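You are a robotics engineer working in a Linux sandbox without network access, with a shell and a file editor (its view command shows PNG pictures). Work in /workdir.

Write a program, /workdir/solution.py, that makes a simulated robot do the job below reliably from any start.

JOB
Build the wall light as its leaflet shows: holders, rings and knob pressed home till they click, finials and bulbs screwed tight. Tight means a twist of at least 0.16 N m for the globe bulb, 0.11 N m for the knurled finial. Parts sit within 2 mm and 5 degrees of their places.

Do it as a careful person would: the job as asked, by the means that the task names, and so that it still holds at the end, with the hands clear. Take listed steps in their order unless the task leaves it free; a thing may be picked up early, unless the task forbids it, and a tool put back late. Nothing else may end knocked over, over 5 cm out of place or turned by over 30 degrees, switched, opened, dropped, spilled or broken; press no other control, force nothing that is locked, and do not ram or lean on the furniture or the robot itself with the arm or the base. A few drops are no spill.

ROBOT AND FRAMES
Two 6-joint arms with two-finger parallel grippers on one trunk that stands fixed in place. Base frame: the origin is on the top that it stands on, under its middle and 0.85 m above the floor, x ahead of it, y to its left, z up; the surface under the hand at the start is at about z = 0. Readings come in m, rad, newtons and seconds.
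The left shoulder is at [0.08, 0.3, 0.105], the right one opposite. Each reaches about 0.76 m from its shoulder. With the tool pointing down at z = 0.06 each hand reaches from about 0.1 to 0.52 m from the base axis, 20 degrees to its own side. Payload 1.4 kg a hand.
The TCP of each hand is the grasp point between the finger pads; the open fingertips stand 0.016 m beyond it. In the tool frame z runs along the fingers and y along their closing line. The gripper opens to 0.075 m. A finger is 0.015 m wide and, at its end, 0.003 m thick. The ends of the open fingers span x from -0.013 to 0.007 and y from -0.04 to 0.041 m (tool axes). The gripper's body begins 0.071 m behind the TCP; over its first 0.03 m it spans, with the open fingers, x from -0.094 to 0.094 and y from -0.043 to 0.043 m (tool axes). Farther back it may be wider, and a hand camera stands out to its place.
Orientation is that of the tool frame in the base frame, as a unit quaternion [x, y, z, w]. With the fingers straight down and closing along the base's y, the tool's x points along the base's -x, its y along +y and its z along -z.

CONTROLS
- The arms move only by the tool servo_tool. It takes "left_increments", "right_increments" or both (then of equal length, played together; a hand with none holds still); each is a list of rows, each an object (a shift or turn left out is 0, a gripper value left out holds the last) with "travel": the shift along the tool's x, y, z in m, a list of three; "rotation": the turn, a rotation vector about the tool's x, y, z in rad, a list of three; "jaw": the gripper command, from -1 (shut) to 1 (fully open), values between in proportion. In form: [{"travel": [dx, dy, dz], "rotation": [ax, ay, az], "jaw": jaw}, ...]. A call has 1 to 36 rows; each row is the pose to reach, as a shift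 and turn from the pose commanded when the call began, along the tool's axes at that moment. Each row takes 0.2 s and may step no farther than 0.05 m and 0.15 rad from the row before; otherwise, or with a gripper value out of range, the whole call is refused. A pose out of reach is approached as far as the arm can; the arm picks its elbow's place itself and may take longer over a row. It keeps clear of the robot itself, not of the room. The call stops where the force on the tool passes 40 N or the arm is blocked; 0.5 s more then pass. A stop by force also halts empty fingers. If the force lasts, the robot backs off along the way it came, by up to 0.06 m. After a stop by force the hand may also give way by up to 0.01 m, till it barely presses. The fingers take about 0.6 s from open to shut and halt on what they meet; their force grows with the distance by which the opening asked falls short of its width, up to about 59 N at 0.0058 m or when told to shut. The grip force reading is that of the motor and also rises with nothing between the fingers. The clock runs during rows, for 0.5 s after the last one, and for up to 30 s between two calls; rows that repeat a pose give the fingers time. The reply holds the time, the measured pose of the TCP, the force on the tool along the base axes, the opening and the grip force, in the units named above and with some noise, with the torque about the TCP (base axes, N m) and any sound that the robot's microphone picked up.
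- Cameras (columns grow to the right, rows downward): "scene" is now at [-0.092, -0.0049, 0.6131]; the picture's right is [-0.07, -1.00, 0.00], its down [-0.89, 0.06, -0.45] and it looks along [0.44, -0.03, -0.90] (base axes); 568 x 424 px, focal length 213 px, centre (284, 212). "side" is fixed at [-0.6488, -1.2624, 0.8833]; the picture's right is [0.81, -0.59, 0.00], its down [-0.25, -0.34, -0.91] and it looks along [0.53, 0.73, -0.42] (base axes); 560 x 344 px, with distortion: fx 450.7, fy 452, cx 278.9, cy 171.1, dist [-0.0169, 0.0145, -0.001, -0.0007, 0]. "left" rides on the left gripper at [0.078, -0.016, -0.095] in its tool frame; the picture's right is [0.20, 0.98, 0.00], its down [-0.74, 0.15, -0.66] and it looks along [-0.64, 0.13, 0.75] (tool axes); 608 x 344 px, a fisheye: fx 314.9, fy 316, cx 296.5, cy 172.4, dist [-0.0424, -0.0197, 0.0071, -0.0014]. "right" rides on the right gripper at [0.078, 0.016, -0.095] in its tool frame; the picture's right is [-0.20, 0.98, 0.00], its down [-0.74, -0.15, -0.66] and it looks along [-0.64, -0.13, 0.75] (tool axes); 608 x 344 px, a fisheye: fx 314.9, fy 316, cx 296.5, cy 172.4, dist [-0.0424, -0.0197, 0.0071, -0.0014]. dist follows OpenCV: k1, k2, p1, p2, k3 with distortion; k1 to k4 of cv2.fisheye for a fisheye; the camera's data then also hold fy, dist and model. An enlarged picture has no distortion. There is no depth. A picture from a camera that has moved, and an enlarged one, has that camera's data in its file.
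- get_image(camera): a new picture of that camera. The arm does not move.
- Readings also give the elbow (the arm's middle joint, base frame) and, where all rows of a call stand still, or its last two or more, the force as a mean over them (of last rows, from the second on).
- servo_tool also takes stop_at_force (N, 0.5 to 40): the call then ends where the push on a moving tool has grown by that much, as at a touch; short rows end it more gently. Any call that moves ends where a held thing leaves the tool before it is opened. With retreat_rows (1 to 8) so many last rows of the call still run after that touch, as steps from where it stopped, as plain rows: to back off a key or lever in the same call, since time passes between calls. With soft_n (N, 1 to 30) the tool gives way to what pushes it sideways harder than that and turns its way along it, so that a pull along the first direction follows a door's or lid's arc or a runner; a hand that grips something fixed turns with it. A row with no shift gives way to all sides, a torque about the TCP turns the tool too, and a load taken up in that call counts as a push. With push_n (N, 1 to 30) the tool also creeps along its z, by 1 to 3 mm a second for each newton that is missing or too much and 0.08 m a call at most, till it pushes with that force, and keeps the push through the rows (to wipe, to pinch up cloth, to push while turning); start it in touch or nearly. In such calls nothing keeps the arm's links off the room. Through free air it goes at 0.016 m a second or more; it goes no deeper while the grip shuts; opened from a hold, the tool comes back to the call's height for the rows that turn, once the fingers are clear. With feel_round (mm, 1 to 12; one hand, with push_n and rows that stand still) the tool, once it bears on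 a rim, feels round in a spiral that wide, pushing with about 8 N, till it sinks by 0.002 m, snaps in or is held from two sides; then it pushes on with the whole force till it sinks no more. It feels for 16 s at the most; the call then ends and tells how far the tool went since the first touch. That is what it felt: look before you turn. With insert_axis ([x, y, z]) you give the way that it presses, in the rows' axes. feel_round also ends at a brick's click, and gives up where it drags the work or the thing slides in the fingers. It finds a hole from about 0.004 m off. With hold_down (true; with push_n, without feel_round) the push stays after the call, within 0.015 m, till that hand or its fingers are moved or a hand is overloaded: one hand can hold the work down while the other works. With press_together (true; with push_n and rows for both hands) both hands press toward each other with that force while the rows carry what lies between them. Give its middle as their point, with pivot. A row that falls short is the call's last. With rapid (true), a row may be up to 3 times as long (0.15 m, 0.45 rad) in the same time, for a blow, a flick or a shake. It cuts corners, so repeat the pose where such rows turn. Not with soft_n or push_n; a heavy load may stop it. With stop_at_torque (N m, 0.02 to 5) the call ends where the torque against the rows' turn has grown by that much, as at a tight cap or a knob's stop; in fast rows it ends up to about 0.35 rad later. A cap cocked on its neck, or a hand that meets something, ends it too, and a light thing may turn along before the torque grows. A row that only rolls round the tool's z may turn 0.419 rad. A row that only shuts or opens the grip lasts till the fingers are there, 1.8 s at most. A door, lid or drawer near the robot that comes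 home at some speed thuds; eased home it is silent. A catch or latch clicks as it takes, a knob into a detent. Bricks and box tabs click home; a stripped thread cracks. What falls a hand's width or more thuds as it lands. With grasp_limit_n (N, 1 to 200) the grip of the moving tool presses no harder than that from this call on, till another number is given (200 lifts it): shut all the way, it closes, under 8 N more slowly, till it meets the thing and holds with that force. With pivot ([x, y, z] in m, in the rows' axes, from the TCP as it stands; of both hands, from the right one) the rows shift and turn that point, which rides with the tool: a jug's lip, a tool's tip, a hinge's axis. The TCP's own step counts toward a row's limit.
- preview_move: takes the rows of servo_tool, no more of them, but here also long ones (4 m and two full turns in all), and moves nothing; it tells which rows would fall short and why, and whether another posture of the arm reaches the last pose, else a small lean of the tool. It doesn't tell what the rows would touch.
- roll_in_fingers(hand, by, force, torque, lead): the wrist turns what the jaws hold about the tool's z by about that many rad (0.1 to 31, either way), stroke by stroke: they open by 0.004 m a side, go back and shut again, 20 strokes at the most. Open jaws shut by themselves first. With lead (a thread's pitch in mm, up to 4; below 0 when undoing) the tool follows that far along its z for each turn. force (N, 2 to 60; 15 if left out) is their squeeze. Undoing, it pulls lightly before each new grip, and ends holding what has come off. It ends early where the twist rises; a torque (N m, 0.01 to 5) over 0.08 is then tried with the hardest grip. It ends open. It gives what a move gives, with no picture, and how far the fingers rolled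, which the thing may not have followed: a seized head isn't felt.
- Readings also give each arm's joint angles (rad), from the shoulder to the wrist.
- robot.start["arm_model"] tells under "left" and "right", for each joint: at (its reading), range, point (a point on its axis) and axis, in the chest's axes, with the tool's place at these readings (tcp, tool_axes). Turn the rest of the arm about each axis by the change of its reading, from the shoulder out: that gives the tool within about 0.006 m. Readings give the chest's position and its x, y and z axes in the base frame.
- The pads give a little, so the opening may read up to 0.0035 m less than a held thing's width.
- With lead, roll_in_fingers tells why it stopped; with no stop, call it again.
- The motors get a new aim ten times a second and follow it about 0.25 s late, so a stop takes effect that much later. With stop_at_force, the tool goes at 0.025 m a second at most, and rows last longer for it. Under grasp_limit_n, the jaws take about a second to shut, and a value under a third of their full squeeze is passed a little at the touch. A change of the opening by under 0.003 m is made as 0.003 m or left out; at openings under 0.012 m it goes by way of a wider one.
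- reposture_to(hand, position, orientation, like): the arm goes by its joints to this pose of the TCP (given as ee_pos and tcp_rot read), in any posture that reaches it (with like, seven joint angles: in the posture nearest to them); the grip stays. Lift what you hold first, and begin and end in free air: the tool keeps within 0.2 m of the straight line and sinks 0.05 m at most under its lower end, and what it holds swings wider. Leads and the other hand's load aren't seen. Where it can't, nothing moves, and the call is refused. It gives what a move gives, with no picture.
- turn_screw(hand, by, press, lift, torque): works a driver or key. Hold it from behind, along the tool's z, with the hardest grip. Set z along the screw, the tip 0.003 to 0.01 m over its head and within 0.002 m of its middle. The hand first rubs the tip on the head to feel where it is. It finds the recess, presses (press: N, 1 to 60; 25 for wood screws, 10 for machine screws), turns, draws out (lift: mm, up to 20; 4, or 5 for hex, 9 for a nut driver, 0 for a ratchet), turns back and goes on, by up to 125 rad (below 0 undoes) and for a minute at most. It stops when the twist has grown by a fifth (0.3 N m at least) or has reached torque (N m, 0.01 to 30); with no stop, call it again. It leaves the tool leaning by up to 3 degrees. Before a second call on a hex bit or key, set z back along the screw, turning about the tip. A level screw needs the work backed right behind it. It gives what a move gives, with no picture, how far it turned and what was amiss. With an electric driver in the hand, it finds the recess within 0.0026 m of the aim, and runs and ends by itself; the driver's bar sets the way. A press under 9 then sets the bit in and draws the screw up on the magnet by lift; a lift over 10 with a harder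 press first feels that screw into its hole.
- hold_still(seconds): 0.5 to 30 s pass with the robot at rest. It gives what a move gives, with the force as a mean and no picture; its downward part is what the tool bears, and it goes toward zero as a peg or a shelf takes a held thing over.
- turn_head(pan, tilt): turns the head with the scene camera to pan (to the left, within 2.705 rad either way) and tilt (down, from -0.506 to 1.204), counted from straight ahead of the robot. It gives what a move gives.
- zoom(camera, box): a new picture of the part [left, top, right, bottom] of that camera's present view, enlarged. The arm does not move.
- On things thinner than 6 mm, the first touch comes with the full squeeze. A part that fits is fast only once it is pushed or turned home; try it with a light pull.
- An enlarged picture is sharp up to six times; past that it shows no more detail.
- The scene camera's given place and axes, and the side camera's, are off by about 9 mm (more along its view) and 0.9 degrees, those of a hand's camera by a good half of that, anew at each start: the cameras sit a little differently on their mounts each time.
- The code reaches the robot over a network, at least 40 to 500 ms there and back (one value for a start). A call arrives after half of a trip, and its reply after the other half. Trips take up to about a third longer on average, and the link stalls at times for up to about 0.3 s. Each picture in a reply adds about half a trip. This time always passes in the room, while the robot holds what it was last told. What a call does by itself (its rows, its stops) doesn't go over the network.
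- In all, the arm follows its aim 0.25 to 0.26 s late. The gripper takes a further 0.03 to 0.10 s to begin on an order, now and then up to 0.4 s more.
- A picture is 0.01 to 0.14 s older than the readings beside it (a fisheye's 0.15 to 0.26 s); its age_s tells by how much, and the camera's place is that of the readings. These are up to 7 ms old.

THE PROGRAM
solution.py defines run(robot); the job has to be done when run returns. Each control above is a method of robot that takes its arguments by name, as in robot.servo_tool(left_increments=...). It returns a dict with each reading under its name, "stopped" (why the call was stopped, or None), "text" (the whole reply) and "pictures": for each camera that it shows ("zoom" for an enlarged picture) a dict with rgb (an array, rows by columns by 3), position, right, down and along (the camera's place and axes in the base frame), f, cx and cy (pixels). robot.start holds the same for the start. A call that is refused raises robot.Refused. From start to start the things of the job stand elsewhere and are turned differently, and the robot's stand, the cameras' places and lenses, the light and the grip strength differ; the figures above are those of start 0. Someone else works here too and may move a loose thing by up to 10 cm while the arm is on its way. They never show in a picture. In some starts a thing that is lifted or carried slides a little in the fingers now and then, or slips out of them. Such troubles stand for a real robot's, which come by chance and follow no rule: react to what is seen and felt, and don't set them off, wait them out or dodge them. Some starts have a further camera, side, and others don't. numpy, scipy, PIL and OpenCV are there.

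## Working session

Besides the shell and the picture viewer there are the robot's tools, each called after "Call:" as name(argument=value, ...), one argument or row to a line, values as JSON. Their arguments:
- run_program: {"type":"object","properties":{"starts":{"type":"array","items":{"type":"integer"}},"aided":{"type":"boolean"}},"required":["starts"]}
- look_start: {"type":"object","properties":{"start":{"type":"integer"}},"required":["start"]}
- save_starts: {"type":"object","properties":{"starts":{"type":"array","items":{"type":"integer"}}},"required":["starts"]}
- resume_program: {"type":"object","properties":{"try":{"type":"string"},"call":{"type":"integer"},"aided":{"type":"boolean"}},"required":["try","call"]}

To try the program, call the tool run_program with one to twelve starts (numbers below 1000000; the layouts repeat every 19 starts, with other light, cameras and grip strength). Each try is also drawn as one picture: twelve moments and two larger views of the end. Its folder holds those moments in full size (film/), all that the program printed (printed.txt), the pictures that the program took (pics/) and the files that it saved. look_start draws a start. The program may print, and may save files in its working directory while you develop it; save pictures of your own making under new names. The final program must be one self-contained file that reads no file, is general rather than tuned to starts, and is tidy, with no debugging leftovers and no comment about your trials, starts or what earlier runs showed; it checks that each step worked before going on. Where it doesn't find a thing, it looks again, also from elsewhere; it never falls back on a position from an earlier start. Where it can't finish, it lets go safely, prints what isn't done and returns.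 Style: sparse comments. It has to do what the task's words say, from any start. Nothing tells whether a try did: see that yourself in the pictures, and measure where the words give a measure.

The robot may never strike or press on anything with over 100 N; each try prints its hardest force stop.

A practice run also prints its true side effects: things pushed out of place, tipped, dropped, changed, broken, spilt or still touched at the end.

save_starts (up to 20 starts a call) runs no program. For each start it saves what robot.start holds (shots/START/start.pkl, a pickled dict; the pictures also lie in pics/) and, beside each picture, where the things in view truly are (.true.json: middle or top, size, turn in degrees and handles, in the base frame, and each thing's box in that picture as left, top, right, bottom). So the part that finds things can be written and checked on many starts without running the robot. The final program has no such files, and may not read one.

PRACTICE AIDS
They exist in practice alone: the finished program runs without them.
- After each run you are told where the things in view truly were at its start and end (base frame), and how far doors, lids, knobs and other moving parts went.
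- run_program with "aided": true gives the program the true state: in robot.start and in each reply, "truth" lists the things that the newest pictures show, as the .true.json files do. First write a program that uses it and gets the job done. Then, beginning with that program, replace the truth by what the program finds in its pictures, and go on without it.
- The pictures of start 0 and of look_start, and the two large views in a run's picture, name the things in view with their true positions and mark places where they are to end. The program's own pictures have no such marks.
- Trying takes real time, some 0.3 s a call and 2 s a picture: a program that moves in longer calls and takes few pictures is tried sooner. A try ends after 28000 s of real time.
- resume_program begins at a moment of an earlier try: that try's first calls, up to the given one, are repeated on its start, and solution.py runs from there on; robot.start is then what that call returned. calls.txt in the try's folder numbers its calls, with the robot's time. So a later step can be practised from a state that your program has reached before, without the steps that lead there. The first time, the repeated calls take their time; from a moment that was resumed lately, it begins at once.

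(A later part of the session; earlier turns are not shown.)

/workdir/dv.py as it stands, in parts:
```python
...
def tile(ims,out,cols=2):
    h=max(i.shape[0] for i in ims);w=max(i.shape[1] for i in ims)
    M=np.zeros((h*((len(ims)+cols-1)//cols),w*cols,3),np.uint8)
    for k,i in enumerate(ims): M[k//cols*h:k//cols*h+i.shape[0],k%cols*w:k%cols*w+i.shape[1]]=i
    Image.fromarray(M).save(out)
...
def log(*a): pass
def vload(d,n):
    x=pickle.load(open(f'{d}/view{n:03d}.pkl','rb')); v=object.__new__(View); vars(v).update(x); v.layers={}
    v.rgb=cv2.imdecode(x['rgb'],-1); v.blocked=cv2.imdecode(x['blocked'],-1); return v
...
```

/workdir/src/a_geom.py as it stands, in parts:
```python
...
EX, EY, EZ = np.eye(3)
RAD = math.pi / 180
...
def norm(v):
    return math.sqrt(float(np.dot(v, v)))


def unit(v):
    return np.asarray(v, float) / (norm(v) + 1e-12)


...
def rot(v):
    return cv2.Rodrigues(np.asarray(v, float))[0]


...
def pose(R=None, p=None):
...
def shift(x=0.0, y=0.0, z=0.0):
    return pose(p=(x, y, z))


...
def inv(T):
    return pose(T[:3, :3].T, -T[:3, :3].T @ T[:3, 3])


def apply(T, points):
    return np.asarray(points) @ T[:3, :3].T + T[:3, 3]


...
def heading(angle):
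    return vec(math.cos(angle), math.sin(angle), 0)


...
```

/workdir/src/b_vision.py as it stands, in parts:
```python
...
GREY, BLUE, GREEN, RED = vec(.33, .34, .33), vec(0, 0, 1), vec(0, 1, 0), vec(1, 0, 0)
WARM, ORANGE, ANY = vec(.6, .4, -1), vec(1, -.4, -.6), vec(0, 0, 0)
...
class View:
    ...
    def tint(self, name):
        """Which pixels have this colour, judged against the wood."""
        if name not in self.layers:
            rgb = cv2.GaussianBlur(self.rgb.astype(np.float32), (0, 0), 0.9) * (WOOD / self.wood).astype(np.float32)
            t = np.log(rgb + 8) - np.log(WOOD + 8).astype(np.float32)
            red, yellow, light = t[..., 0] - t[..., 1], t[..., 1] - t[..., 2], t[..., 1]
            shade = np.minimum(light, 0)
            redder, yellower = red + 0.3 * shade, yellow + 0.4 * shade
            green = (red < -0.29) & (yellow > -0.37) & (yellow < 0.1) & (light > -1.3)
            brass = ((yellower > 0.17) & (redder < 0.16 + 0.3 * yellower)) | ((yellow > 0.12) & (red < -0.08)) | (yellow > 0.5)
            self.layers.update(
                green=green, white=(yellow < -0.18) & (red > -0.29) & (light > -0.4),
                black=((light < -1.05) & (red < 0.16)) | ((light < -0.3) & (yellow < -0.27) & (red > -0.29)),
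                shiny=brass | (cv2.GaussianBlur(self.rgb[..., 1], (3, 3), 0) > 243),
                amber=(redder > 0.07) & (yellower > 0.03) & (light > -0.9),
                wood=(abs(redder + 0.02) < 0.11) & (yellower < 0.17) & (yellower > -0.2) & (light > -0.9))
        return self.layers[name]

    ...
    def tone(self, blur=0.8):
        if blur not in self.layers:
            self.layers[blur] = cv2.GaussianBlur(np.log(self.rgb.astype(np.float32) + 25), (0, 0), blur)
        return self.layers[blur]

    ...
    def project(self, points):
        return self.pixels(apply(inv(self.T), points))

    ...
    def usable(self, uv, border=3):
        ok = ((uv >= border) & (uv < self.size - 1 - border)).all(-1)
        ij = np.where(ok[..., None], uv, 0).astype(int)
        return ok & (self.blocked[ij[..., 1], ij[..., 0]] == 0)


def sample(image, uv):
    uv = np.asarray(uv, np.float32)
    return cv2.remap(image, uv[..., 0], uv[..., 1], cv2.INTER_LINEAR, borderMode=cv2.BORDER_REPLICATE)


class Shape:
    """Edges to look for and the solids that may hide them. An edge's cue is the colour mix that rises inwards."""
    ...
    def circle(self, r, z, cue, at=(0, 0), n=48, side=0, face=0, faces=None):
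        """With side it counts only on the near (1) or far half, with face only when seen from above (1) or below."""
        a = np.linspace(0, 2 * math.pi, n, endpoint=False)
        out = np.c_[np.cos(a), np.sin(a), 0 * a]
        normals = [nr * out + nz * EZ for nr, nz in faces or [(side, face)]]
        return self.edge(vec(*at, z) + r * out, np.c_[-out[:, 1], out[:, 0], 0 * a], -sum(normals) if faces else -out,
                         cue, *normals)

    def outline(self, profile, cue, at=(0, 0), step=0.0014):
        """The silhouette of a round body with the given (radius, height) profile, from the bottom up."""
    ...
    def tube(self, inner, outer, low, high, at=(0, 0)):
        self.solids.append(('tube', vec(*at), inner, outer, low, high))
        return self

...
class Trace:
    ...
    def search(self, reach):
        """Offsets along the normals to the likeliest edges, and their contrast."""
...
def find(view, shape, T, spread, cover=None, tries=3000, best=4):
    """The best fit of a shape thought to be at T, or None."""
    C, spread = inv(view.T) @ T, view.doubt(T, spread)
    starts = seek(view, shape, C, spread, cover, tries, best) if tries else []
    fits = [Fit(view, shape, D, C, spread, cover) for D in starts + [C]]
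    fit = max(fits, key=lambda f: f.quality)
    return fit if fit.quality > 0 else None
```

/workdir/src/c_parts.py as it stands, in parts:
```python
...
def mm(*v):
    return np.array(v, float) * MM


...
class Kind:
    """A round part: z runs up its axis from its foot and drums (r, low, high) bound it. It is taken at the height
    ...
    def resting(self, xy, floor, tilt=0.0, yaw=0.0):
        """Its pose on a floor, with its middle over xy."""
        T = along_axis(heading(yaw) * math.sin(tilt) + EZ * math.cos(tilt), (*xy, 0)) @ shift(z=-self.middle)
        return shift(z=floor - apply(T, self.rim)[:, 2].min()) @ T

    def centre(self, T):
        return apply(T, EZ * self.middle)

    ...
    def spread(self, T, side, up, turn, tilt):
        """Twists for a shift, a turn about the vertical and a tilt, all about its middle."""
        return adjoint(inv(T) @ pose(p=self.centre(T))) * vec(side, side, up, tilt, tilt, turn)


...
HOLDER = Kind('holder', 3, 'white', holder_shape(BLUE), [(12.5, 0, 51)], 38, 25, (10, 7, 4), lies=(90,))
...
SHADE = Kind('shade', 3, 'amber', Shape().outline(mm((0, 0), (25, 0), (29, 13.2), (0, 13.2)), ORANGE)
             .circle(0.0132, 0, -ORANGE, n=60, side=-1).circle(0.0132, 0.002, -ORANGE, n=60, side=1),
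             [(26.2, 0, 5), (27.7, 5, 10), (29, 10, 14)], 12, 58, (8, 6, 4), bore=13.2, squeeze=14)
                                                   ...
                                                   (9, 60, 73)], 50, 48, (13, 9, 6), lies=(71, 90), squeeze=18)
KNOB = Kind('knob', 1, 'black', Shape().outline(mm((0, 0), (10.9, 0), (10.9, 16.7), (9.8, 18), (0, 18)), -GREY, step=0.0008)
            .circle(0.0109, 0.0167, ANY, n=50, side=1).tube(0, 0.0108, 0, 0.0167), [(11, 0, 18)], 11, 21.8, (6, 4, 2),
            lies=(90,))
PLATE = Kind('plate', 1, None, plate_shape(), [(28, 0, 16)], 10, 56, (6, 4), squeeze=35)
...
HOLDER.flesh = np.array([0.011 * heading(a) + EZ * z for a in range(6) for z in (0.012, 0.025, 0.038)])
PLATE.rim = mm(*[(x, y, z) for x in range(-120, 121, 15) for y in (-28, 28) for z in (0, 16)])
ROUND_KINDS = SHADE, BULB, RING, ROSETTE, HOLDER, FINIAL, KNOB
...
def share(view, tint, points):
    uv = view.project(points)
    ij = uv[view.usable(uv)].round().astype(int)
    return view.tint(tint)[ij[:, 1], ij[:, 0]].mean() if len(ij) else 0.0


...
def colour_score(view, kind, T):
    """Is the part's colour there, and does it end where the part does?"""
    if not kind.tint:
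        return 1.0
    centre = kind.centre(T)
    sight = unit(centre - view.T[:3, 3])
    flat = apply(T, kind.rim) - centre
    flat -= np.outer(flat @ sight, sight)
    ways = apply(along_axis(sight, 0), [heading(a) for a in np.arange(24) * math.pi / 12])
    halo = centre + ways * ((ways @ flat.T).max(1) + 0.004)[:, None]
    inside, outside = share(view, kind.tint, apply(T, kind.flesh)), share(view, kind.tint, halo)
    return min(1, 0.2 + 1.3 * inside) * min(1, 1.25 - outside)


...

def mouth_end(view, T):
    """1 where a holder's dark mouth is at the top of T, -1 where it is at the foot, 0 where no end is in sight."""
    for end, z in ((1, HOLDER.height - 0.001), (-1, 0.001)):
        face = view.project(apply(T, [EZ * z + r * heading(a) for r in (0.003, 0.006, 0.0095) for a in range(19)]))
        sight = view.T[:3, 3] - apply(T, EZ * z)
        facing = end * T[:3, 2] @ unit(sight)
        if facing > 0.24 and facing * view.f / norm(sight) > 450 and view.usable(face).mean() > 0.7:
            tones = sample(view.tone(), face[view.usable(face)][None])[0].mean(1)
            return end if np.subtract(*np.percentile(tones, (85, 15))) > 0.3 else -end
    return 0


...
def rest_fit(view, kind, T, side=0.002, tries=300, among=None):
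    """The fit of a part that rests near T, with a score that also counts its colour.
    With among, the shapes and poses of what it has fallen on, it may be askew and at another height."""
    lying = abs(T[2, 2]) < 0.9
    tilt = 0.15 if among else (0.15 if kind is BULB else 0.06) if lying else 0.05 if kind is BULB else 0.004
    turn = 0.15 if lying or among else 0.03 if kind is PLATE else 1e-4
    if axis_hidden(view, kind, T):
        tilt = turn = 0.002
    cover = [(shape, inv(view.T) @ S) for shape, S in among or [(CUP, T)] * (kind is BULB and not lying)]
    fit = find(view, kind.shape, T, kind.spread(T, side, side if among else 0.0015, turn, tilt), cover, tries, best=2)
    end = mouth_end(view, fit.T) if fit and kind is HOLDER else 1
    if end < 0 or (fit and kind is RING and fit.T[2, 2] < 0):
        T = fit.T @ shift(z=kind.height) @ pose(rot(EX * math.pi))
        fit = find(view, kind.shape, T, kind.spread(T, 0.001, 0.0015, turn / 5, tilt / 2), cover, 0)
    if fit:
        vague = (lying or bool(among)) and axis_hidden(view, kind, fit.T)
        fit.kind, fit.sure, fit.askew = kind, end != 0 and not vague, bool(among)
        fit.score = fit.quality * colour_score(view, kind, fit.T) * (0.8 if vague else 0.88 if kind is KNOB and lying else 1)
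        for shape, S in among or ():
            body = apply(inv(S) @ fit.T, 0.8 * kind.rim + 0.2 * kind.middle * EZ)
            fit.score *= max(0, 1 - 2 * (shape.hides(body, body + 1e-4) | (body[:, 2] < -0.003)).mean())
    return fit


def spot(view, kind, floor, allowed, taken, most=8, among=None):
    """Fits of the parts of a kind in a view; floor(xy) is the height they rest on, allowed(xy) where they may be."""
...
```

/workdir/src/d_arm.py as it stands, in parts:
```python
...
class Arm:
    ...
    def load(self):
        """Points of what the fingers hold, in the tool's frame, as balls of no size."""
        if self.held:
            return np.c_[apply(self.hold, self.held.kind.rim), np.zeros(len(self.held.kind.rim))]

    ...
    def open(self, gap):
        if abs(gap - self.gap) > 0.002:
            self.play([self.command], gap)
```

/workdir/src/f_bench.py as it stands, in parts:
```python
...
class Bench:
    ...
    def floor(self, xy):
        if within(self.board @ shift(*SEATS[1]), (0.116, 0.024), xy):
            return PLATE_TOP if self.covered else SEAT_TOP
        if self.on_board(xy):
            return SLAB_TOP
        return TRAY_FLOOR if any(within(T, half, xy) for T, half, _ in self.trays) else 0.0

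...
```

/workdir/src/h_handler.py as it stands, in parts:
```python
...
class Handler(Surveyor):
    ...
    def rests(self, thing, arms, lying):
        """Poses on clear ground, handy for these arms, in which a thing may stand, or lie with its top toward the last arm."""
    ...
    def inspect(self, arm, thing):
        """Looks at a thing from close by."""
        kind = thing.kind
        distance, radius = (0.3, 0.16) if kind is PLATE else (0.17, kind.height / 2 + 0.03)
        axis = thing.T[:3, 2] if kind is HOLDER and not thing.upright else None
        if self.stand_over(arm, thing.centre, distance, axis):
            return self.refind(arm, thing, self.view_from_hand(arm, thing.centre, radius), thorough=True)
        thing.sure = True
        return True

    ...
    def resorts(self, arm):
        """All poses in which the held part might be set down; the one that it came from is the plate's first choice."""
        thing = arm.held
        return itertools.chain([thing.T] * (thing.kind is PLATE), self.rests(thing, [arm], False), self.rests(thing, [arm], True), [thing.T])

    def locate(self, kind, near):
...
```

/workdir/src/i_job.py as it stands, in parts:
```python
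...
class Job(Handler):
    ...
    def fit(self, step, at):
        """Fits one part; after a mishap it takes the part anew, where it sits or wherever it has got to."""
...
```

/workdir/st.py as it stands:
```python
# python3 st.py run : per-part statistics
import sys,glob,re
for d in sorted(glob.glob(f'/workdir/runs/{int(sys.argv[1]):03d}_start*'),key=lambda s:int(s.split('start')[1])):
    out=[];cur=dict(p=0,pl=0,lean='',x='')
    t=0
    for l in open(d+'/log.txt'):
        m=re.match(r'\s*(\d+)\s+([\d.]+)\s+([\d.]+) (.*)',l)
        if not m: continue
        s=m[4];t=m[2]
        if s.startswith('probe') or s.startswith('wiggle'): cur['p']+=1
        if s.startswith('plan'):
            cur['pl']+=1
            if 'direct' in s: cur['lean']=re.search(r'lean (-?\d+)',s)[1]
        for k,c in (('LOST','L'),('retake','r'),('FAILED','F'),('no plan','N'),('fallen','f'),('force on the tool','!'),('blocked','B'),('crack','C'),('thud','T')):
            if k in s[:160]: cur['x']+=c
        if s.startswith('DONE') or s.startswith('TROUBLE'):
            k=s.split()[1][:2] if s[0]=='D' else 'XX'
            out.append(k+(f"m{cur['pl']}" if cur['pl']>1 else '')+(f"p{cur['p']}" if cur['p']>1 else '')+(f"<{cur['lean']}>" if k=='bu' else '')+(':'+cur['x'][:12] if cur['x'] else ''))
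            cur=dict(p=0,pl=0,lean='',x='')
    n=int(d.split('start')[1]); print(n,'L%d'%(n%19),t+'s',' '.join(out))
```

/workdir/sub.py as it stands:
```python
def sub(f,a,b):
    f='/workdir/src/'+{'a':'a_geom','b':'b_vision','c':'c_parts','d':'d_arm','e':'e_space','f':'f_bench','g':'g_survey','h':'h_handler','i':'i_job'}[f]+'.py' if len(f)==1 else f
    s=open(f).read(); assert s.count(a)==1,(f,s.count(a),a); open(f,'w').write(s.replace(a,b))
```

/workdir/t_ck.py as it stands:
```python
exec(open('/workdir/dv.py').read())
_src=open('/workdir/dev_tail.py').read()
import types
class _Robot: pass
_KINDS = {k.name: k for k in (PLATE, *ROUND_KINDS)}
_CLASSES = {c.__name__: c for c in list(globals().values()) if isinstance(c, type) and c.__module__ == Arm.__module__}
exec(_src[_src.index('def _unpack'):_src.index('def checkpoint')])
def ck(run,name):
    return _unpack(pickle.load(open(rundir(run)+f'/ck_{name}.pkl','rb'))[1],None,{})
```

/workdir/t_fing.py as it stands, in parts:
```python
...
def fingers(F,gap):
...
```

```bash
cd /workdir; cat > tmp/e1.py <<'E'
exec(open('sub.py').read())
sub('c','''KNOB = Kind('knob', 1, 'black', Shape().outline(mm((0, 0), (10.9, 0), (10.9, 16.7), (9.8, 18), (0, 18)), -GREY, step=0.0008)
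            .circle(0.0109, 0.0167, ANY, n=50, side=1).tube(0, 0.0108, 0, 0.0167), [(11, 0, 18)], 11, 21.8, (6, 4, 2),
            lies=(90,))''','''KNOB = Kind('knob', 1, 'black', Shape().outline(mm((0, 0), (10.88, 0), (10.88, 17.4), (9.4, 18.9), (0, 18.9)), -GREY, step=0.0008)
            .circle(0.01088, 0.0174, ANY, n=50, side=1).circle(0.0094, 0.0189, ANY, n=50, side=1)
            .circle(0.0045, 0, ANY, n=30, face=-1).tube(0, 0.0108, 0, 0.0174), [(11, 0, 19)], 11, 21.8, (6, 4, 2),
            lies=(90,), squeeze=50)''')
E
python3 tmp/e1.py
cat > t_k7.py <<'E'
exec(open('/workdir/t_ck.py').read())
import re
ims=[]
for run in sorted(glob.glob('runs/0[34]*')):
    if not os.path.exists(run+'/log.txt'): continue
    lines=open(run+'/log.txt').read().splitlines()
    if not any('refind knob' in l for l in lines): continue
    cks=sorted(glob.glob(run+'/ck_*.pkl'))
    if not cks: continue
    try: b=ck(run,os.path.basename(cks[0])[3:-4]).bench
    except Exception as e: continue
    views={pickle.load(open(f,'rb'))['call']:int(f[-7:-4]) for f in glob.glob(run+'/view*.pkl')}
    c=None
    for l in lines:
        if ' plan knob' in l and 'no plan' not in l: c=np.array([float(x) for x in re.search(r'\[([^\]]*)\]',l).group(1).split()])/1e3
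        if 'refind knob' in l and int(l.split()[0]) in views and c is not None:
            v=vload(run,views[int(l.split()[0])]); fl=b.floor(c[:2]); T=KNOB.resting(c[:2],fl)
            f=find(v,KNOB.shape,T,KNOB.spread(T,.003,.0015,1e-4,.004),None,1500,2)
            if not f or f.quality<.4: continue
            T=f.T@shift(z=KNOB.height)@pose(rot(EX*math.pi))
            g=find(v,KNOB.shape,T,KNOB.spread(T,.001,.0015,1e-4,.004),None,300,2)
            eye=inv(f.C)[:3,3]; el=math.asin(unit(eye)[2])/RAD
            ring=lambda rs: np.median(sample(v.tone(),v.project(apply(f.T,[EZ*.0189+r*heading(a) for r in rs for a in range(19)]))[None])[0].mean(1))
            print(run[5:],l[:5],'el %.0f up %.2f down %.2f z %.1f  bore %.2f'%(el,f.quality,g.quality,(f.T[2,3]-fl)*1e3,ring((.006,.007))-ring((.001,.002))), '<<<<'*int(g.quality>f.quality))
E
python3 t_k7.py
```

```text
030_start11 1012  el 63 up 0.89 down 0.77 z -1.1  bore -0.02 
031_start24 1027  el 27 up 0.97 down 0.60 z 0.9  bore 0.00 
031_start24 1035  el 26 up 0.96 down 0.60 z 0.9  bore -0.01 
031_start24 1043  el 26 up 0.89 down 0.51 z 1.0  bore 0.00 
031_start24 1258  el 61 up 0.49 down 0.40 z 2.0  bore 0.17 
031_start24 1268  el 69 up 0.47 down 0.40 z 1.4  bore 0.16 
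031_start24 1270  el 60 up 0.41 down 0.40 z 0.2  bore -0.10 
031_start24 1276  el 78 up 0.41 down 0.44 z -4.8  bore -0.04 <<<<
034_start48 1096  el 79 up 0.86 down 0.77 z -1.2  bore 0.02 
034_start49 1188  el 62 up 0.90 down 0.79 z -1.4  bore -0.02 
037_start58 1150  el 28 up 0.83 down 0.50 z -0.0  bore 0.01 
037_start58 1172  el 61 up 0.91 down 0.84 z -1.0  bore 0.04 
037_start60 1006  el 61 up 0.93 down 0.82 z 1.0  bore -0.01 
037_start61 1019  el 64 up 0.80 down 0.71 z -0.8  bore -0.00 
037_start62 1064  el 31 up 0.94 down 0.66 z 2.8  bore -0.01 
037_start62 1111  el 83 up 0.45 down 0.46 z -0.9  bore 0.00 <<<<
037_start62 1122  el 79 up 0.41 down 0.44 z -1.4  bore 0.10 <<<<
037_start62 1126  el 75 up 0.46 down 0.44 z -2.3  bore 0.04 
037_start62 1149  el 27 up 0.42 down 0.46 z 3.0  bore -0.08 <<<<
037_start62 1198  el 12 up 0.47 down 0.48 z 4.1  bore 0.00 <<<<
037_start62 1200  el 14 up 0.49 down 0.54 z 4.2  bore 0.27 <<<<
037_start63 1277  el 63 up 0.90 down 0.82 z -0.5  bore 0.05 
037_start64 1043  el 63 up 0.83 down 0.77 z -0.9  bore -0.04 
037_start67  918  el 81 up 0.76 down 0.62 z -0.9  bore 0.03 
037_start67  934  el 86 up 0.85 down 0.82 z -0.6  bore 0.04 
037_start69 1098  el 61 up 0.95 down 0.82 z 1.3  bore 0.02 
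042_start70 1158  el 62 up 0.89 down 0.77 z -0.5  bore 0.09 
042_start71  959  el 62 up 0.88 down 0.74 z 1.9  bore -0.06 
042_start72  911  el 71 up 0.95 down 0.81 z 1.5  bore -0.04 
042_start73  849  el 77 up 0.83 down 0.77 z 1.3  bore 0.04 
042_start75  952  el 63 up 0.93 down 0.82 z -0.4  bore 0.02 
042_start76  990  el 77 up 0.86 down 0.78 z 0.8  bore 0.02 
042_start77 1027  el 57 up 0.91 down 0.83 z -3.9  bore -0.07 
042_start78 1152  el 62 up 0.98 down 0.83 z 0.1  bore 0.01 
042_start78 1159  el 62 up 0.95 down 0.82 z 1.5  bore 0.08 
042_start79 1080  el 63 up 0.90 down 0.81 z 0.3  bore 0.00 
042_start80 1007  el 62 up 0.74 down 0.63 z -0.9  bore -0.01 
042_start80 1015  el 62 up 0.91 down 0.83 z -1.6  bore -0.01 
042_start80 1025  el 62 up 0.87 down 0.75 z -1.0  bore 0.00 
042_start81  903  el 36 up 0.92 down 0.75 z 2.4  bore -0.02 
042_start81 1051  el 30 up 0.45 down 0.45 z -0.8  bore -0.18 <<<<
042_start81 1067  el 79 up 0.42 down 0.44 z 0.1  bore 0.12 <<<<
042_start81 1130  el 83 up 0.72 down 0.75 z 0.8  bore 0.54 <<<<
```

```bash
cd /workdir; python3 - <<'E'
s=open('t_k7.py').read()
s=s.replace("ring((.006,.007))-ring((.001,.002))), '<<<<'*int(g.quality>f.quality))","ring((.006,.007))-ring((.001,.002))), '%.2f'%np.subtract(*np.percentile(sample(v.tone(),v.project(apply(f.T,[EZ*.0189+r*heading(a) for r in (.0015,.003,.0055) for a in range(19)]))[None])[0].mean(1),(85,15))))").replace("f.quality<.4","f.quality<.6")
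open('t_k7.py','w').write(s)
E
python3 t_k7.py | awk '{print $1,$2,$4,$(NF-1),$NF}' | sort -k5 -n | tail -8
```

```text
037_start64 1043 63 -0.04 0.17
037_start67 934 86 0.04 0.17
037_start69 1098 61 0.02 0.19
037_start60 1006 61 -0.01 0.22
042_start71 959 62 -0.06 0.22
042_start79 1080 63 0.00 0.22
042_start72 911 71 -0.04 0.27
042_start81 1130 83 0.54 0.58
```

```bash
cd /workdir; cat > tmp/e2.py <<'E'
exec(open('sub.py').read())
sub('c','''def mouth_end(view, T):
    """1 where a holder's dark mouth is at the top of T, -1 where it is at the foot, 0 where no end is in sight."""
    for end, z in ((1, HOLDER.height - 0.001), (-1, 0.001)):
        face = view.project(apply(T, [EZ * z + r * heading(a) for r in (0.003, 0.006, 0.0095) for a in range(19)]))
        sight = view.T[:3, 3] - apply(T, EZ * z)
        facing = end * T[:3, 2] @ unit(sight)
        if facing > 0.24 and facing * view.f / norm(sight) > 450 and view.usable(face).mean() > 0.7:
            tones = sample(view.tone(), face[view.usable(face)][None])[0].mean(1)
            return end if np.subtract(*np.percentile(tones, (85, 15))) > 0.3 else -end
    return 0
''','''def right_way_up(view, kind, T):
    """A holder has a dark hole in its top, a knob in its foot: 1 if T agrees, -1 if not, 0 if no end is in sight."""
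    radii = mm(3, 6, 9.5) if kind is HOLDER else mm(1.5, 6, 7)
    for end, z in ((1, kind.height - 0.001), (-1, 0.001)):
        face = view.project(apply(T, [[EZ * z + r * heading(a) for a in range(19)] for r in radii]))
        sight = view.T[:3, 3] - apply(T, EZ * z)
        facing = end * T[:3, 2] @ unit(sight)
        if facing > 0.24 and facing * view.f / norm(sight) > 450 and view.usable(face).mean() > 0.7:
            tones = sample(view.tone(), face).mean(2)
            if kind is KNOB:
                return -end if np.median(tones[1:]) - np.median(tones[0]) > 0.22 else end
            return end if np.subtract(*np.percentile(tones[view.usable(face)], (85, 15))) > 0.3 else -end
    return 0
''')
sub('c','end = mouth_end(view, fit.T) if fit and kind is HOLDER else 1','end = right_way_up(view, kind, fit.T) if fit and kind in (HOLDER, KNOB) else 1')
sub('h','axis = thing.T[:3, 2] if kind is HOLDER and not thing.upright else None','axis = thing.T[:3, 2] if kind in (HOLDER, KNOB) and not thing.upright else None')
sub('h','''        """All poses in which the held part might be set down; the one that it came from is the plate's first choice."""
        thing = arm.held
        return itertools.chain([thing.T] * (thing.kind is PLATE), self.rests(thing, [arm], False), self.rests(thing, [arm], True), [thing.T])
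''','''        """All poses in which the held part might be set down; tipped ones serve where it has turned in the fingers."""
        thing = arm.held
        if thing.kind is PLATE:
            yield thing.T
        standing = list(self.rests(thing, [arm], False))
        yield from standing
        yield from self.rests(thing, [arm], True)
        yield thing.T
        for T, yaw in itertools.product(standing, range(6)):
            yield thing.kind.resting(T[:2, 3], T[2, 3], 0.4, yaw)
''')
E
python3 tmp/e2.py
cat > t_sh.py <<'E'
exec(open('/workdir/t_ck.py').read())
import re
around=np.array([heading(a) for a in np.arange(16)*math.pi/8])
opts={'old':SHADE.flesh,'28.2/13':.0282*around+.013*EZ,'27/10':.027*around+.010*EZ,'26/7':.026*around+.007*EZ}
res={k:[] for k in opts}; ims=[]
for run in sorted(glob.glob('runs/042_*')+glob.glob('runs/037_*')):
    lines=open(run+'/log.txt').read().splitlines(); out=[]
    views={pickle.load(open(f,'rb'))['call']:int(f[-7:-4]) for f in glob.glob(run+'/view*.pkl')}
    c=None
    for l in lines:
        if ' plan shade' in l and 'no plan' not in l: c=np.array([float(x) for x in re.search(r'\[([^\]]*)\]',l).group(1).split()])/1e3
        if 'refind shade' in l and int(l.split()[0]) in views:
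            v=vload(run,views[int(l.split()[0])]); f=rest_fit(v,SHADE,SHADE.resting(c[:2],.005),.003,1500)
            if not f or f.quality<.5: continue
            s=[share(v,'amber',apply(f.T,p)) for p in opts.values()]
            for k,x in zip(opts,s): res[k].append(x)
            out.append('q%.2f '%f.quality+' '.join('%.2f'%x for x in s))
            if s[0]<.2 and len(ims)<12:
                im=v.rgb.copy(); m=v.rgb.copy(); m[v.tint('amber')]=(255,0,255); ims+=[cv2.resize(i,None,fx=.5,fy=.5) for i in (im,m)]
    print(run[-2:],' | '.join(out[:4]))
for k in res: print(k,np.percentile(res[k],(2,10,50,90)))
tile(ims,'tmp/a.png',6)
E
python3 t_sh.py
```

```text
58 q0.77 0.50 0.88 0.88 0.75 | q0.84 0.50 1.00 0.75 0.69 | q0.79 0.44 1.00 0.81 0.69
59 
60 q0.78 0.44 0.94 0.69 0.62 | q0.78 0.44 0.94 0.75 0.69 | q0.77 0.44 1.00 0.69 0.50
61 q0.86 0.44 1.00 0.81 0.69 | q0.86 0.50 1.00 0.81 0.69 | q0.91 0.56 1.00 1.00 0.75
62 q0.86 0.38 1.00 0.69 0.56 | q0.92 0.44 1.00 0.69 0.56 | q0.64 0.75 0.81 0.56 0.44 | q0.85 0.25 1.00 0.44 0.38
63 q0.86 0.50 1.00 0.81 0.75 | q0.86 0.50 1.00 0.81 0.69 | q0.86 0.50 1.00 0.69 0.69
64 q0.79 0.50 1.00 0.81 0.69 | q0.73 0.50 0.88 0.81 0.69 | q0.81 1.00 1.00 1.00 0.75
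65 
66 
67 q0.81 0.50 1.00 0.88 0.69 | q0.79 0.75 1.00 1.00 0.75 | q0.83 0.50 1.00 0.81 0.69
68 q0.86 0.44 1.00 0.75 0.56 | q0.92 0.50 1.00 0.75 0.62 | q0.70 0.75 1.00 0.56 0.50
69 q0.85 0.50 1.00 0.81 0.69 | q0.73 0.44 0.81 0.81 0.69 | q0.74 0.31 1.00 0.56 0.31 | q0.73 0.31 0.88 0.38 0.31
70 q0.81 0.44 1.00 0.81 0.69 | q0.68 0.50 0.75 0.75 0.62 | q0.70 0.75 1.00 0.81 0.56
71 q0.86 0.44 1.00 0.75 0.69 | q0.85 0.50 0.88 0.75 0.62 | q0.70 0.69 1.00 0.75 0.56
72 q0.81 0.50 1.00 0.81 0.69 | q0.91 0.50 1.00 0.94 0.75 | q0.75 0.69 1.00 0.88 0.56
73 q0.76 0.50 0.88 0.81 0.75 | q0.75 0.44 0.88 0.69 0.56 | q0.71 0.19 0.94 0.50 0.31
74 q0.83 0.50 1.00 0.75 0.69 | q0.60 0.69 0.81 0.62 0.50 | q0.79 0.19 0.88 0.50 0.25 | q0.80 0.31 1.00 0.62 0.50
75 q0.79 0.31 0.88 0.56 0.44 | q0.82 0.25 0.94 0.56 0.44 | q0.84 0.38 1.00 0.69 0.50 | q0.83 0.38 1.00 0.75 0.69
76 q0.72 0.62 1.00 0.88 0.50 | q0.80 0.50 1.00 0.88 0.62 | q0.82 0.50 1.00 0.81 0.62
77 q0.83 0.50 1.00 0.88 0.69 | q0.76 0.50 0.81 0.75 0.62 | q0.75 0.50 1.00 0.94 0.75
78 q0.84 0.44 1.00 0.56 0.44 | q0.77 0.62 1.00 0.75 0.50 | q0.96 0.31 1.00 0.50 0.50
79 q0.87 0.50 1.00 0.81 0.69 | q0.89 0.50 1.00 0.81 0.69 | q0.76 0.50 1.00 1.00 0.75
80 q0.85 0.88 1.00 0.88 0.81 | q0.84 0.75 0.94 0.88 0.69 | q0.80 0.44 1.00 0.75 0.69
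81 q0.85 0.50 1.00 0.75 0.56 | q0.93 0.44 1.00 0.88 0.50 | q0.79 0.44 1.00 0.62 0.50 | q0.74 0.62 1.00 0.69 0.69
old [0.1525 0.3125 0.5    0.6875]
28.2/13 [0.7775 0.875  1.     1.    ]
27/10 [0.4025 0.5625 0.75   0.875 ]
26/7 [0.3125 0.4375 0.625  0.75  ]
```

View /workdir/tmp/a.png

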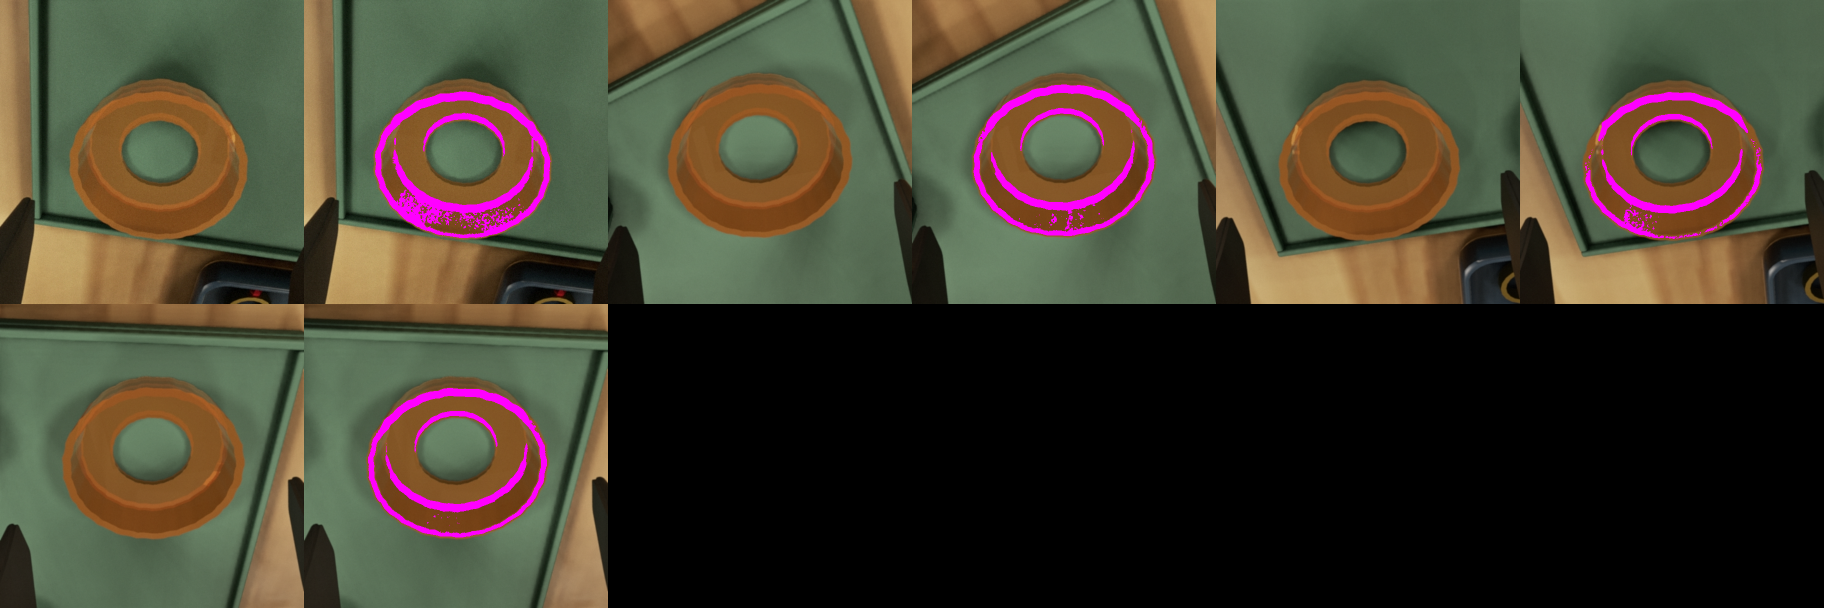

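```bash
cd /workdir; cat > t_sh2.py <<'E'
exec(open('/workdir/t_ck.py').read())
import re
alls=[];fal=[];close=[]
for run in sorted(glob.glob('runs/042_*')):
    job=ck(run,'survey'); b=job.bench; true=[t.centre for t in b.things if t.kind is SHADE]
    n0=pickle.load(open(run+'/ck_survey.pkl','rb'))[0]
    lines=open(run+'/log.txt').read().splitlines()
    start=[int(l.split()[0]) for l in lines if ' track ' in l][0]
    calls=[int(l.split()[0]) for l in lines if 'refind shade' in l]
    best=[0]*3; false=[]; cl=[]
    for f in sorted(glob.glob(run+'/view*.pkl')):
        c=pickle.load(open(f,'rb'))['call']
        if start<c<=start+9 or c in calls:
            v=vload(run,int(f[-7:-4]))
            for fit in spot(v,SHADE,b.floor,b.open_ground,[]):
                d=[norm(SHADE.centre(fit.T)-t) for t in true]
                if c in calls: cl.append(round(fit.score,2)); break
                if min(d)<.01: best[np.argmin(d)]=max(best[np.argmin(d)],fit.score)
                else: false.append(round(fit.score,2))
    print(run[-2:],np.round(best,2),np.array(false),np.array(cl))
E
python3 t_sh2.py
cat > tmp/e3.py <<'E'
exec(open('sub.py').read())
sub('b','amber=(redder > 0.07) & (yellower > 0.03) & (light > -0.9),','amber=(redder > np.maximum(0, 0.085 - yellower / 2)) & (yellower > 0.03) & (light > -1.1),')
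sub('c','''PLATE.rim = mm(''','''SHADE.flesh = np.array([r * heading(a) + EZ * z for a in range(19) for r, z in mm((19, 2), (28.2, 13))])
PLATE.rim = mm(''')
E
python3 tmp/e3.py; python3 t_sh2.py
```

```text
70 [1.   0.65 0.89] [] [0.63 0.58 0.71]
71 [0.64 0.74 0.58] [] [0.66 0.72 0.69]
72 [0.86 0.65 0.76] [] [0.68 0.78 0.75]
73 [0.99 0.69 0.87] [] [0.64 0.58]
74 [0.71 0.57 0.73] [] [0.71 0.6  0.49]
75 [0.91 0.88 0.63] [] [0.42 0.57 0.57]
76 [0.71 0.71 0.79] [] [0.72 0.68 0.7 ]
77 [0.95 0.7  0.91] [] [0.7  0.65 0.62]
78 [0.8  0.7  0.87] [] [0.64 0.76 0.58]
79 [1.   0.67 0.85] [] [0.74 0.76 0.65]
80 [1.   0.69 0.7 ] [] [0.85 0.84 0.62]
81 [1.   0.66 0.81] [] [0.72 0.71 0.49 0.6  0.73 0.53]
70 [1.   0.87 0.89] [] [0.82 0.68 0.71]
71 [0.57 0.47 0.37] [] [0.85 0.69 0.69]
72 [0.73 0.62 0.68] [] [0.8  0.91 0.75]
73 [0.46 0.38 0.57] [] [0.76 0.6  0.63]
74 [0.44 0.56 0.47] [] [0.71 0.6  0.67 0.68 0.58 0.68]
75 [0.   0.47 0.36] [] [0.58 0.68 0.73 0.82]
76 [0.83 0.66 0.87] [0.42 0.54] [0.72 0.8  0.82]
77 [0.96 0.82 0.93] [] [0.84 0.68 0.73]
78 [0.64 0.59 0.59] [] [0.71 0.76 0.81]
79 [1.   0.78 0.87] [] [0.88 0.89 0.76]
80 [1.   0.89 0.83] [] [0.85 0.84 0.81]
81 [0.77 0.85 0.81] [] [0.84 0.92 0.43 0.78 0.73 0.68]
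```

```bash
cd /workdir; cat > tmp/e3.py <<'E'
exec(open('sub.py').read())
sub('b','amber=(redder > np.maximum(0, 0.085 - yellower / 2)) & (yellower > 0.03) & (light > -1.1),','amber=(redder > 0.07) & (yellower > 0.03) & (light > -0.9),')
sub('c','for r, z in mm((19, 2), (28.2, 13))','for r, z in mm((27, 10), (28.2, 13))')
E
python3 tmp/e3.py; python3 t_sh2.py
```

```text
70 [1.   0.72 0.85] [] [0.82 0.68 0.71]
71 [0.77 0.8  0.45] [] [0.86 0.85 0.69]
72 [0.89 0.77 0.74] [] [0.8  0.91 0.75]
73 [0.78 0.66 0.72] [] [0.76 0.76 0.71]
74 [0.59 0.43 0.7 ] [] [0.83 0.6  0.8 ]
75 [0.61 0.72 0.67] [] [0.8  0.83 0.84]
76 [0.83 0.7  0.81] [] [0.72 0.8  0.82]
77 [0.95 0.82 0.93] [] [0.83 0.77 0.73]
78 [0.93 0.82 0.7 ] [] [0.84 0.76 0.96]
79 [0.79 0.79 0.87] [] [0.88 0.89 0.76]
80 [1.   0.89 0.83] [] [0.85 0.84 0.81]
81 [0.9  0.79 0.69] [] [0.84 0.92 0.39 0.79 0.73 0.77]
```

```bash
cd /workdir; python3 st.py 42; grep -n "checkpoint holder" runs/042_start75/log.txt | cut -c1-60; cat lg.py
```

```text
70 L13 2641.3s hom2 hom3 hom3 plp3 fim2 fim3 rop4 rop4 rop4 shp3 shp3 shp3 ri ri rip5 bum2<18> bum2<30> bum2<30> kn
71 L14 2514.6s hom2 hom3 hom2 plp4 fim2 fim4 rop4 rop4 rop4 shp3 shp3 shm2p3 ri ri ri bu<18> bu<30> bum2<36> kn
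72 L15 2185.7s ho hom4 hom3 plp3 fi fim2 rop4 rop4 rop4 shp3 shp3 shp6 ri ri ri bu<12> bu<18> bu<30> knm4
73 L16 2280.6s hom2p3 hom3p2 hom2p3 plp3 fi fip2 rop4 rop4 rop4 shp3 shp3 shp3 ri ri ri bu<12> bup2<30> bu<42> knp7
74 L17 1871.7s hom2 hom5 hom5 plp3 fim3 fim3 rop4 rop4 rop4 shp3 shp3 XXm4
75 L18 2324.6s hom2 hom3 hom4:!! plp3 fi fim3p3 rop4 rop4 rop4 shp3 shm2p3 shp3 ri ri ri bu<12> bu<12> bum2<30> kn
76 L0 2264.8s ho hom3 hom8 plp3 fim2 fim2 rop4 rop4 rop4 shp3 shp3 shp3 ri ri ri bu<18> bum3<30> bum2<42> kn
77 L1 2275.7s hom2 hom4 hom3 plp3 fip2 fim2 rop4 rop4 rop6 shp3 shp3 shp3 ri ri ri bum2<30> bum4<30> bum3<30> kn
78 L2 2624.2s hom2p3 hom3 hom3 plp3 fi fim3 rom2p4 rop4 rop4 shp3 shm2p3 shp4 ri ri ri bu<24> bup9<54> bu<-24>:Fr knm14:NN
79 L3 2753.2s hom2 hom5p3 hom3 plp3 fim2 fim2 rop4 rop5 rop4 shp3 shp3 shp3 ri ri ri bu<12> bum2<36> bum4<48>:LfFr kn
80 L4 2474.1s hom4 hom3 hom3 plp3 fim2 fim3 rop4 rop6 rop4 shp3 shp3 shp3 ri ri ri bu<54> bum2p2<36> bum2<30> knm3
81 L5 4021.1s hom2p3 hom2 hom9 plp3 fi fim2 rop4 rop6 rop4 shp3 shm4p3 shp3 ri rip2:Fr ri bu<12> bu<24> bu<30> XXm25p63:!fffffff!
88: 165  362.9  81.2 == checkpoint holder0 call 165
122: 224  478.4  98.3 == checkpoint holder1 call 224
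156: 280  574.5 115.4 == checkpoint holder2 call 280
# python3 lg.py run:start [from_call [to_call]] [-a] : condensed log
import sys,glob,re
a=[x for x in sys.argv[1:] if x[0]!='-']; r,s=a[0].split(':')
d=sorted(glob.glob(f'/workdir/runs/{int(r):03d}_start{s}'))[0]
lo=int(a[1]) if len(a)>1 else 0; hi=int(a[2]) if len(a)>2 else 10**9
skip=() if '-a' in sys.argv else ('sight ','fingers','model ','stroke','at part None','gripped','checkpoint','press ','lower ','heard: snap','board 0','board [','place 0','probe','torque grew','set down','held ','stops so far')
if '-b' in sys.argv: skip+=('refind','sweep','score')
for l in open(d+'/log.txt'):
    m=re.match(r'\s*(\d+)\s+([\d.]+)\s+([\d.]+) (.*)',l)
    if not m:
        if 'Error' in l or 'File' in l: print(l[:150].rstrip())
        continue
    if lo<=int(m[1])<=hi and not any(k in m[4] for k in skip):
        t=re.sub(r'np.float64\(([^)]*)\)',r'\1',m[4]); t=re.sub(r'(\d+\.\d{3})\d+',r'\1',t); t=re.sub(r' +',' ',t).replace('[ ','[').replace(' ]',']')
        print(m[1],t[:150])
```

```bash
cd /workdir; cat > tmp/e3.py <<'E'
exec(open('sub.py').read())
sub('c','for r, z in mm((27, 10), (28.2, 13))','for r, z in mm((21, 10), (28.2, 13))')
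sub('c','return min(1, 0.2 + 1.3 * inside)','return min(1, (0.5 if kind is SHADE else 0.2) + 1.3 * inside)')
E
python3 tmp/e3.py; python3 t_sh2.py; python3 lg.py 42:75 224 280 -a | cut -c1-200; grep -n "\* " runs/042_start75/log.txt | head -8 | cut -c1-500
```

```text
70 [1.   0.85 0.89] [] [0.82 0.68 0.71]
71 [0.84 0.93 0.67] [] [0.86 0.85 0.69]
72 [0.89 0.78 0.76] [] [0.8  0.91 0.75]
73 [0.99 0.81 0.91] [] [0.76 0.76 0.71]
74 [0.71 0.66 0.86] [] [0.83 0.6  0.8 ]
75 [0.95 0.92 0.82] [] [0.8  0.83 0.84]
76 [0.83 0.71 0.89] [] [0.72 0.8  0.82]
77 [0.95 0.82 0.93] [] [0.83 0.77 0.73]
78 [0.94 0.83 0.87] [] [0.84 0.76 0.96]
79 [1.   0.79 0.87] [] [0.88 0.89 0.76]
80 [1.   0.89 0.83] [] [0.85 0.84 0.81]
81 [1.   0.86 0.81] [] [0.84 0.92 0.46 0.79 0.73 0.77]
224 board 0.83 560 [0.45 -0.25 -0.46 -0.96 -0.24 0.]
224 place 0.85 164 (array([0.18, 0.02, 1.33, 3.46, 5.04, -0.]), array([0.43, -0.15]))
224 DONE holder (0.0, 0.013) True
224 == checkpoint holder1 call 224
224 plan holder left cost 2.55 [94.62 533.7 13.49] lean 60 0.40 0.041 0.88 0.041 [120. 595.59 25.5] 0.001
226 refind holder [0.92, 0.92] [-0.14 0.77 -0.04] [-0.61 -0.79 -0.] True
226 plan holder left cost 2.81 [94.48 534.47 13.45] lean -42 0.95 0.041 0.48 0.041 [120. 595.59 25.5] 0.001
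229 refind holder [0.86] [-0.74 -0.89 0.5] [-0.61 -0.79 -0.] True
235  * servo_tool stopped in row 4 (left hand): the force on the tool passed its limit at 48 N (the readings are from after the stop) (hand on the robot's
236 at part stopped in row 4 (left hand): the force on the tool passed its limit at 48 N (the readings are from after the stop) (hand on the robot's body)
237 plan holder left cost 3.83 [93.74 533.58 13.95] lean -48 1.26 0.031 0.58 0.041 [120. 595.59 25.5] 0.001
239 refind holder [0.93, 0.93] [0.53 1.05 -0.24] [-0.61 -0.79 -0.] True
242 refind holder [0.94] [-0.82 -0.5 0.01] [-0.61 -0.79 -0.] True
245 at part None [0.91 -0.18 0.48] [0.6 -0.3 -0.2]
246 gripped 0.024 29.7 [0.55 -0.25 0.17]
249 held holder 0.80 [-0.67 -0.09 0.33 2.78 -0.24 3.08] 0.81 [-0.78 -0.09 0.45 2.7 -0.52 2.99]
252 set down [0.08 0.5 0.48] [-0.7 0.3 1.7]
253 release 0.037 0.036
254 plan holder left direct cost 0.31 [120.13 595.96 25.5] lean 0 0.01 0.041 0.00 0.041 [214.57 272.83 47.7] 0.001
256 refind holder [0.76] [1.05 0.61 0.44] [0. -0. 1.] True
259 at part None [0.22 1.06 0.56] [-0.3 1.3 1.6]
261 gripped 0.024 29.5 [0.5 0.63 0.22]
265 held holder 0.96 [0.27 -0.05 0.12 -2.96 0.45 0.] 0.96 [0.27 -0.05 0.12 -2.97 0.45 0.]
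266 board 0.91 533 [-0.38 0.57 0.18 1.24 3.51 -1.77]
270 probe [-0.33 -0.25 13.4] [0.98 -0.22 6.02] 9.8 [0.9 0. 8.8]
272 press 6 [1. -0.26 4.71] [1.4 -2. 11.] 0.024
273  * servo_tool None ['heard: snap']
273 press 12 [0.95 0.18 0.49] [-2.1 0.4 13.6] 0.024
275 board 0.87 469 [-0.54 -0.15 0.15 1.5 4.57 3.6]
275 place 0.88 98 (array([0.09, -0.1 , 0.92, -15.8 , -30.38, -0.01]), array([-1.46, 0.71]))
276 straighten [3. 0. 0.5] [0.01 0.04 -0.06]
277 board 0.89 481 [-0.09 0.1 0.35 0.85 4.82 -0.56]
277 place 0.9 99 (array([0.16, 0.01, 1.02, -0.21, -11.2 , 0.]), array([-0.41, 0.02]))
278 release 0.037 0.036
280 board 0.92 601 [0.03 0.02 0.1 0.03 2.95 -0.22]
280 place 0.82 158 (array([0.2 , -0.06, 1.55, 2.31, -5.38, -0.]), array([-0.07, -0.17]))
280 DONE holder (0.08, 0.013) True
280 == checkpoint holder2 call 280
280 plan plate left direct cost 0.73 [403.56 595.07 11.3] lean 6 0.42 0.066 0.21 0.066 [288.1 304.85 36.] 0.001
74: 156  352.0  78.0    * servo_tool None ['heard: snap']
114: 219  472.3  96.7    * servo_tool None ['heard: snap']
127: 235  497.2 102.1    * servo_tool stopped in row 4 (left hand): the force on the tool passed its limit at 48 N (the readings are from after the stop) (hand on the robot's body); the commanded pose is now the measured one ["stopped in row 4 (left hand): the force on the tool passed its limit at 48 N (the readings are from after the stop) (hand on the robot's body); the commanded pose is now the measured one"]
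145: 273  566.9 113.3    * servo_tool None ['heard: snap']
192: 371  876.6 123.4    * servo_tool stopped in row 21 (left hand): the torque grew by the amount asked; the commanded pose is now the measured one ['stopped in row 21 (left hand): the torque grew by the amount asked; the commanded pose is now the measured one']
194: 374  880.4 123.4    * servo_tool stopped in row 4 (left hand): the torque grew by the amount asked; the commanded pose is now the measured one ['stopped in row 4 (left hand): the torque grew by the amount asked; the commanded pose is now the measured one']
237: 482 1177.8 140.7    * servo_tool stopped in row 5 (left hand): the torque grew by the amount asked; the commanded pose is now the measured one ['stopped in row 5 (left hand): the torque grew by the amount asked; the commanded pose is now the measured one']
239: 485 1186.3 140.7    * servo_tool stopped in row 16 (left hand): the torque grew by the amount asked; the commanded pose is now the measured one ['stopped in row 16 (left hand): the torque grew by the amount asked; the commanded pose is now the measured one']
```

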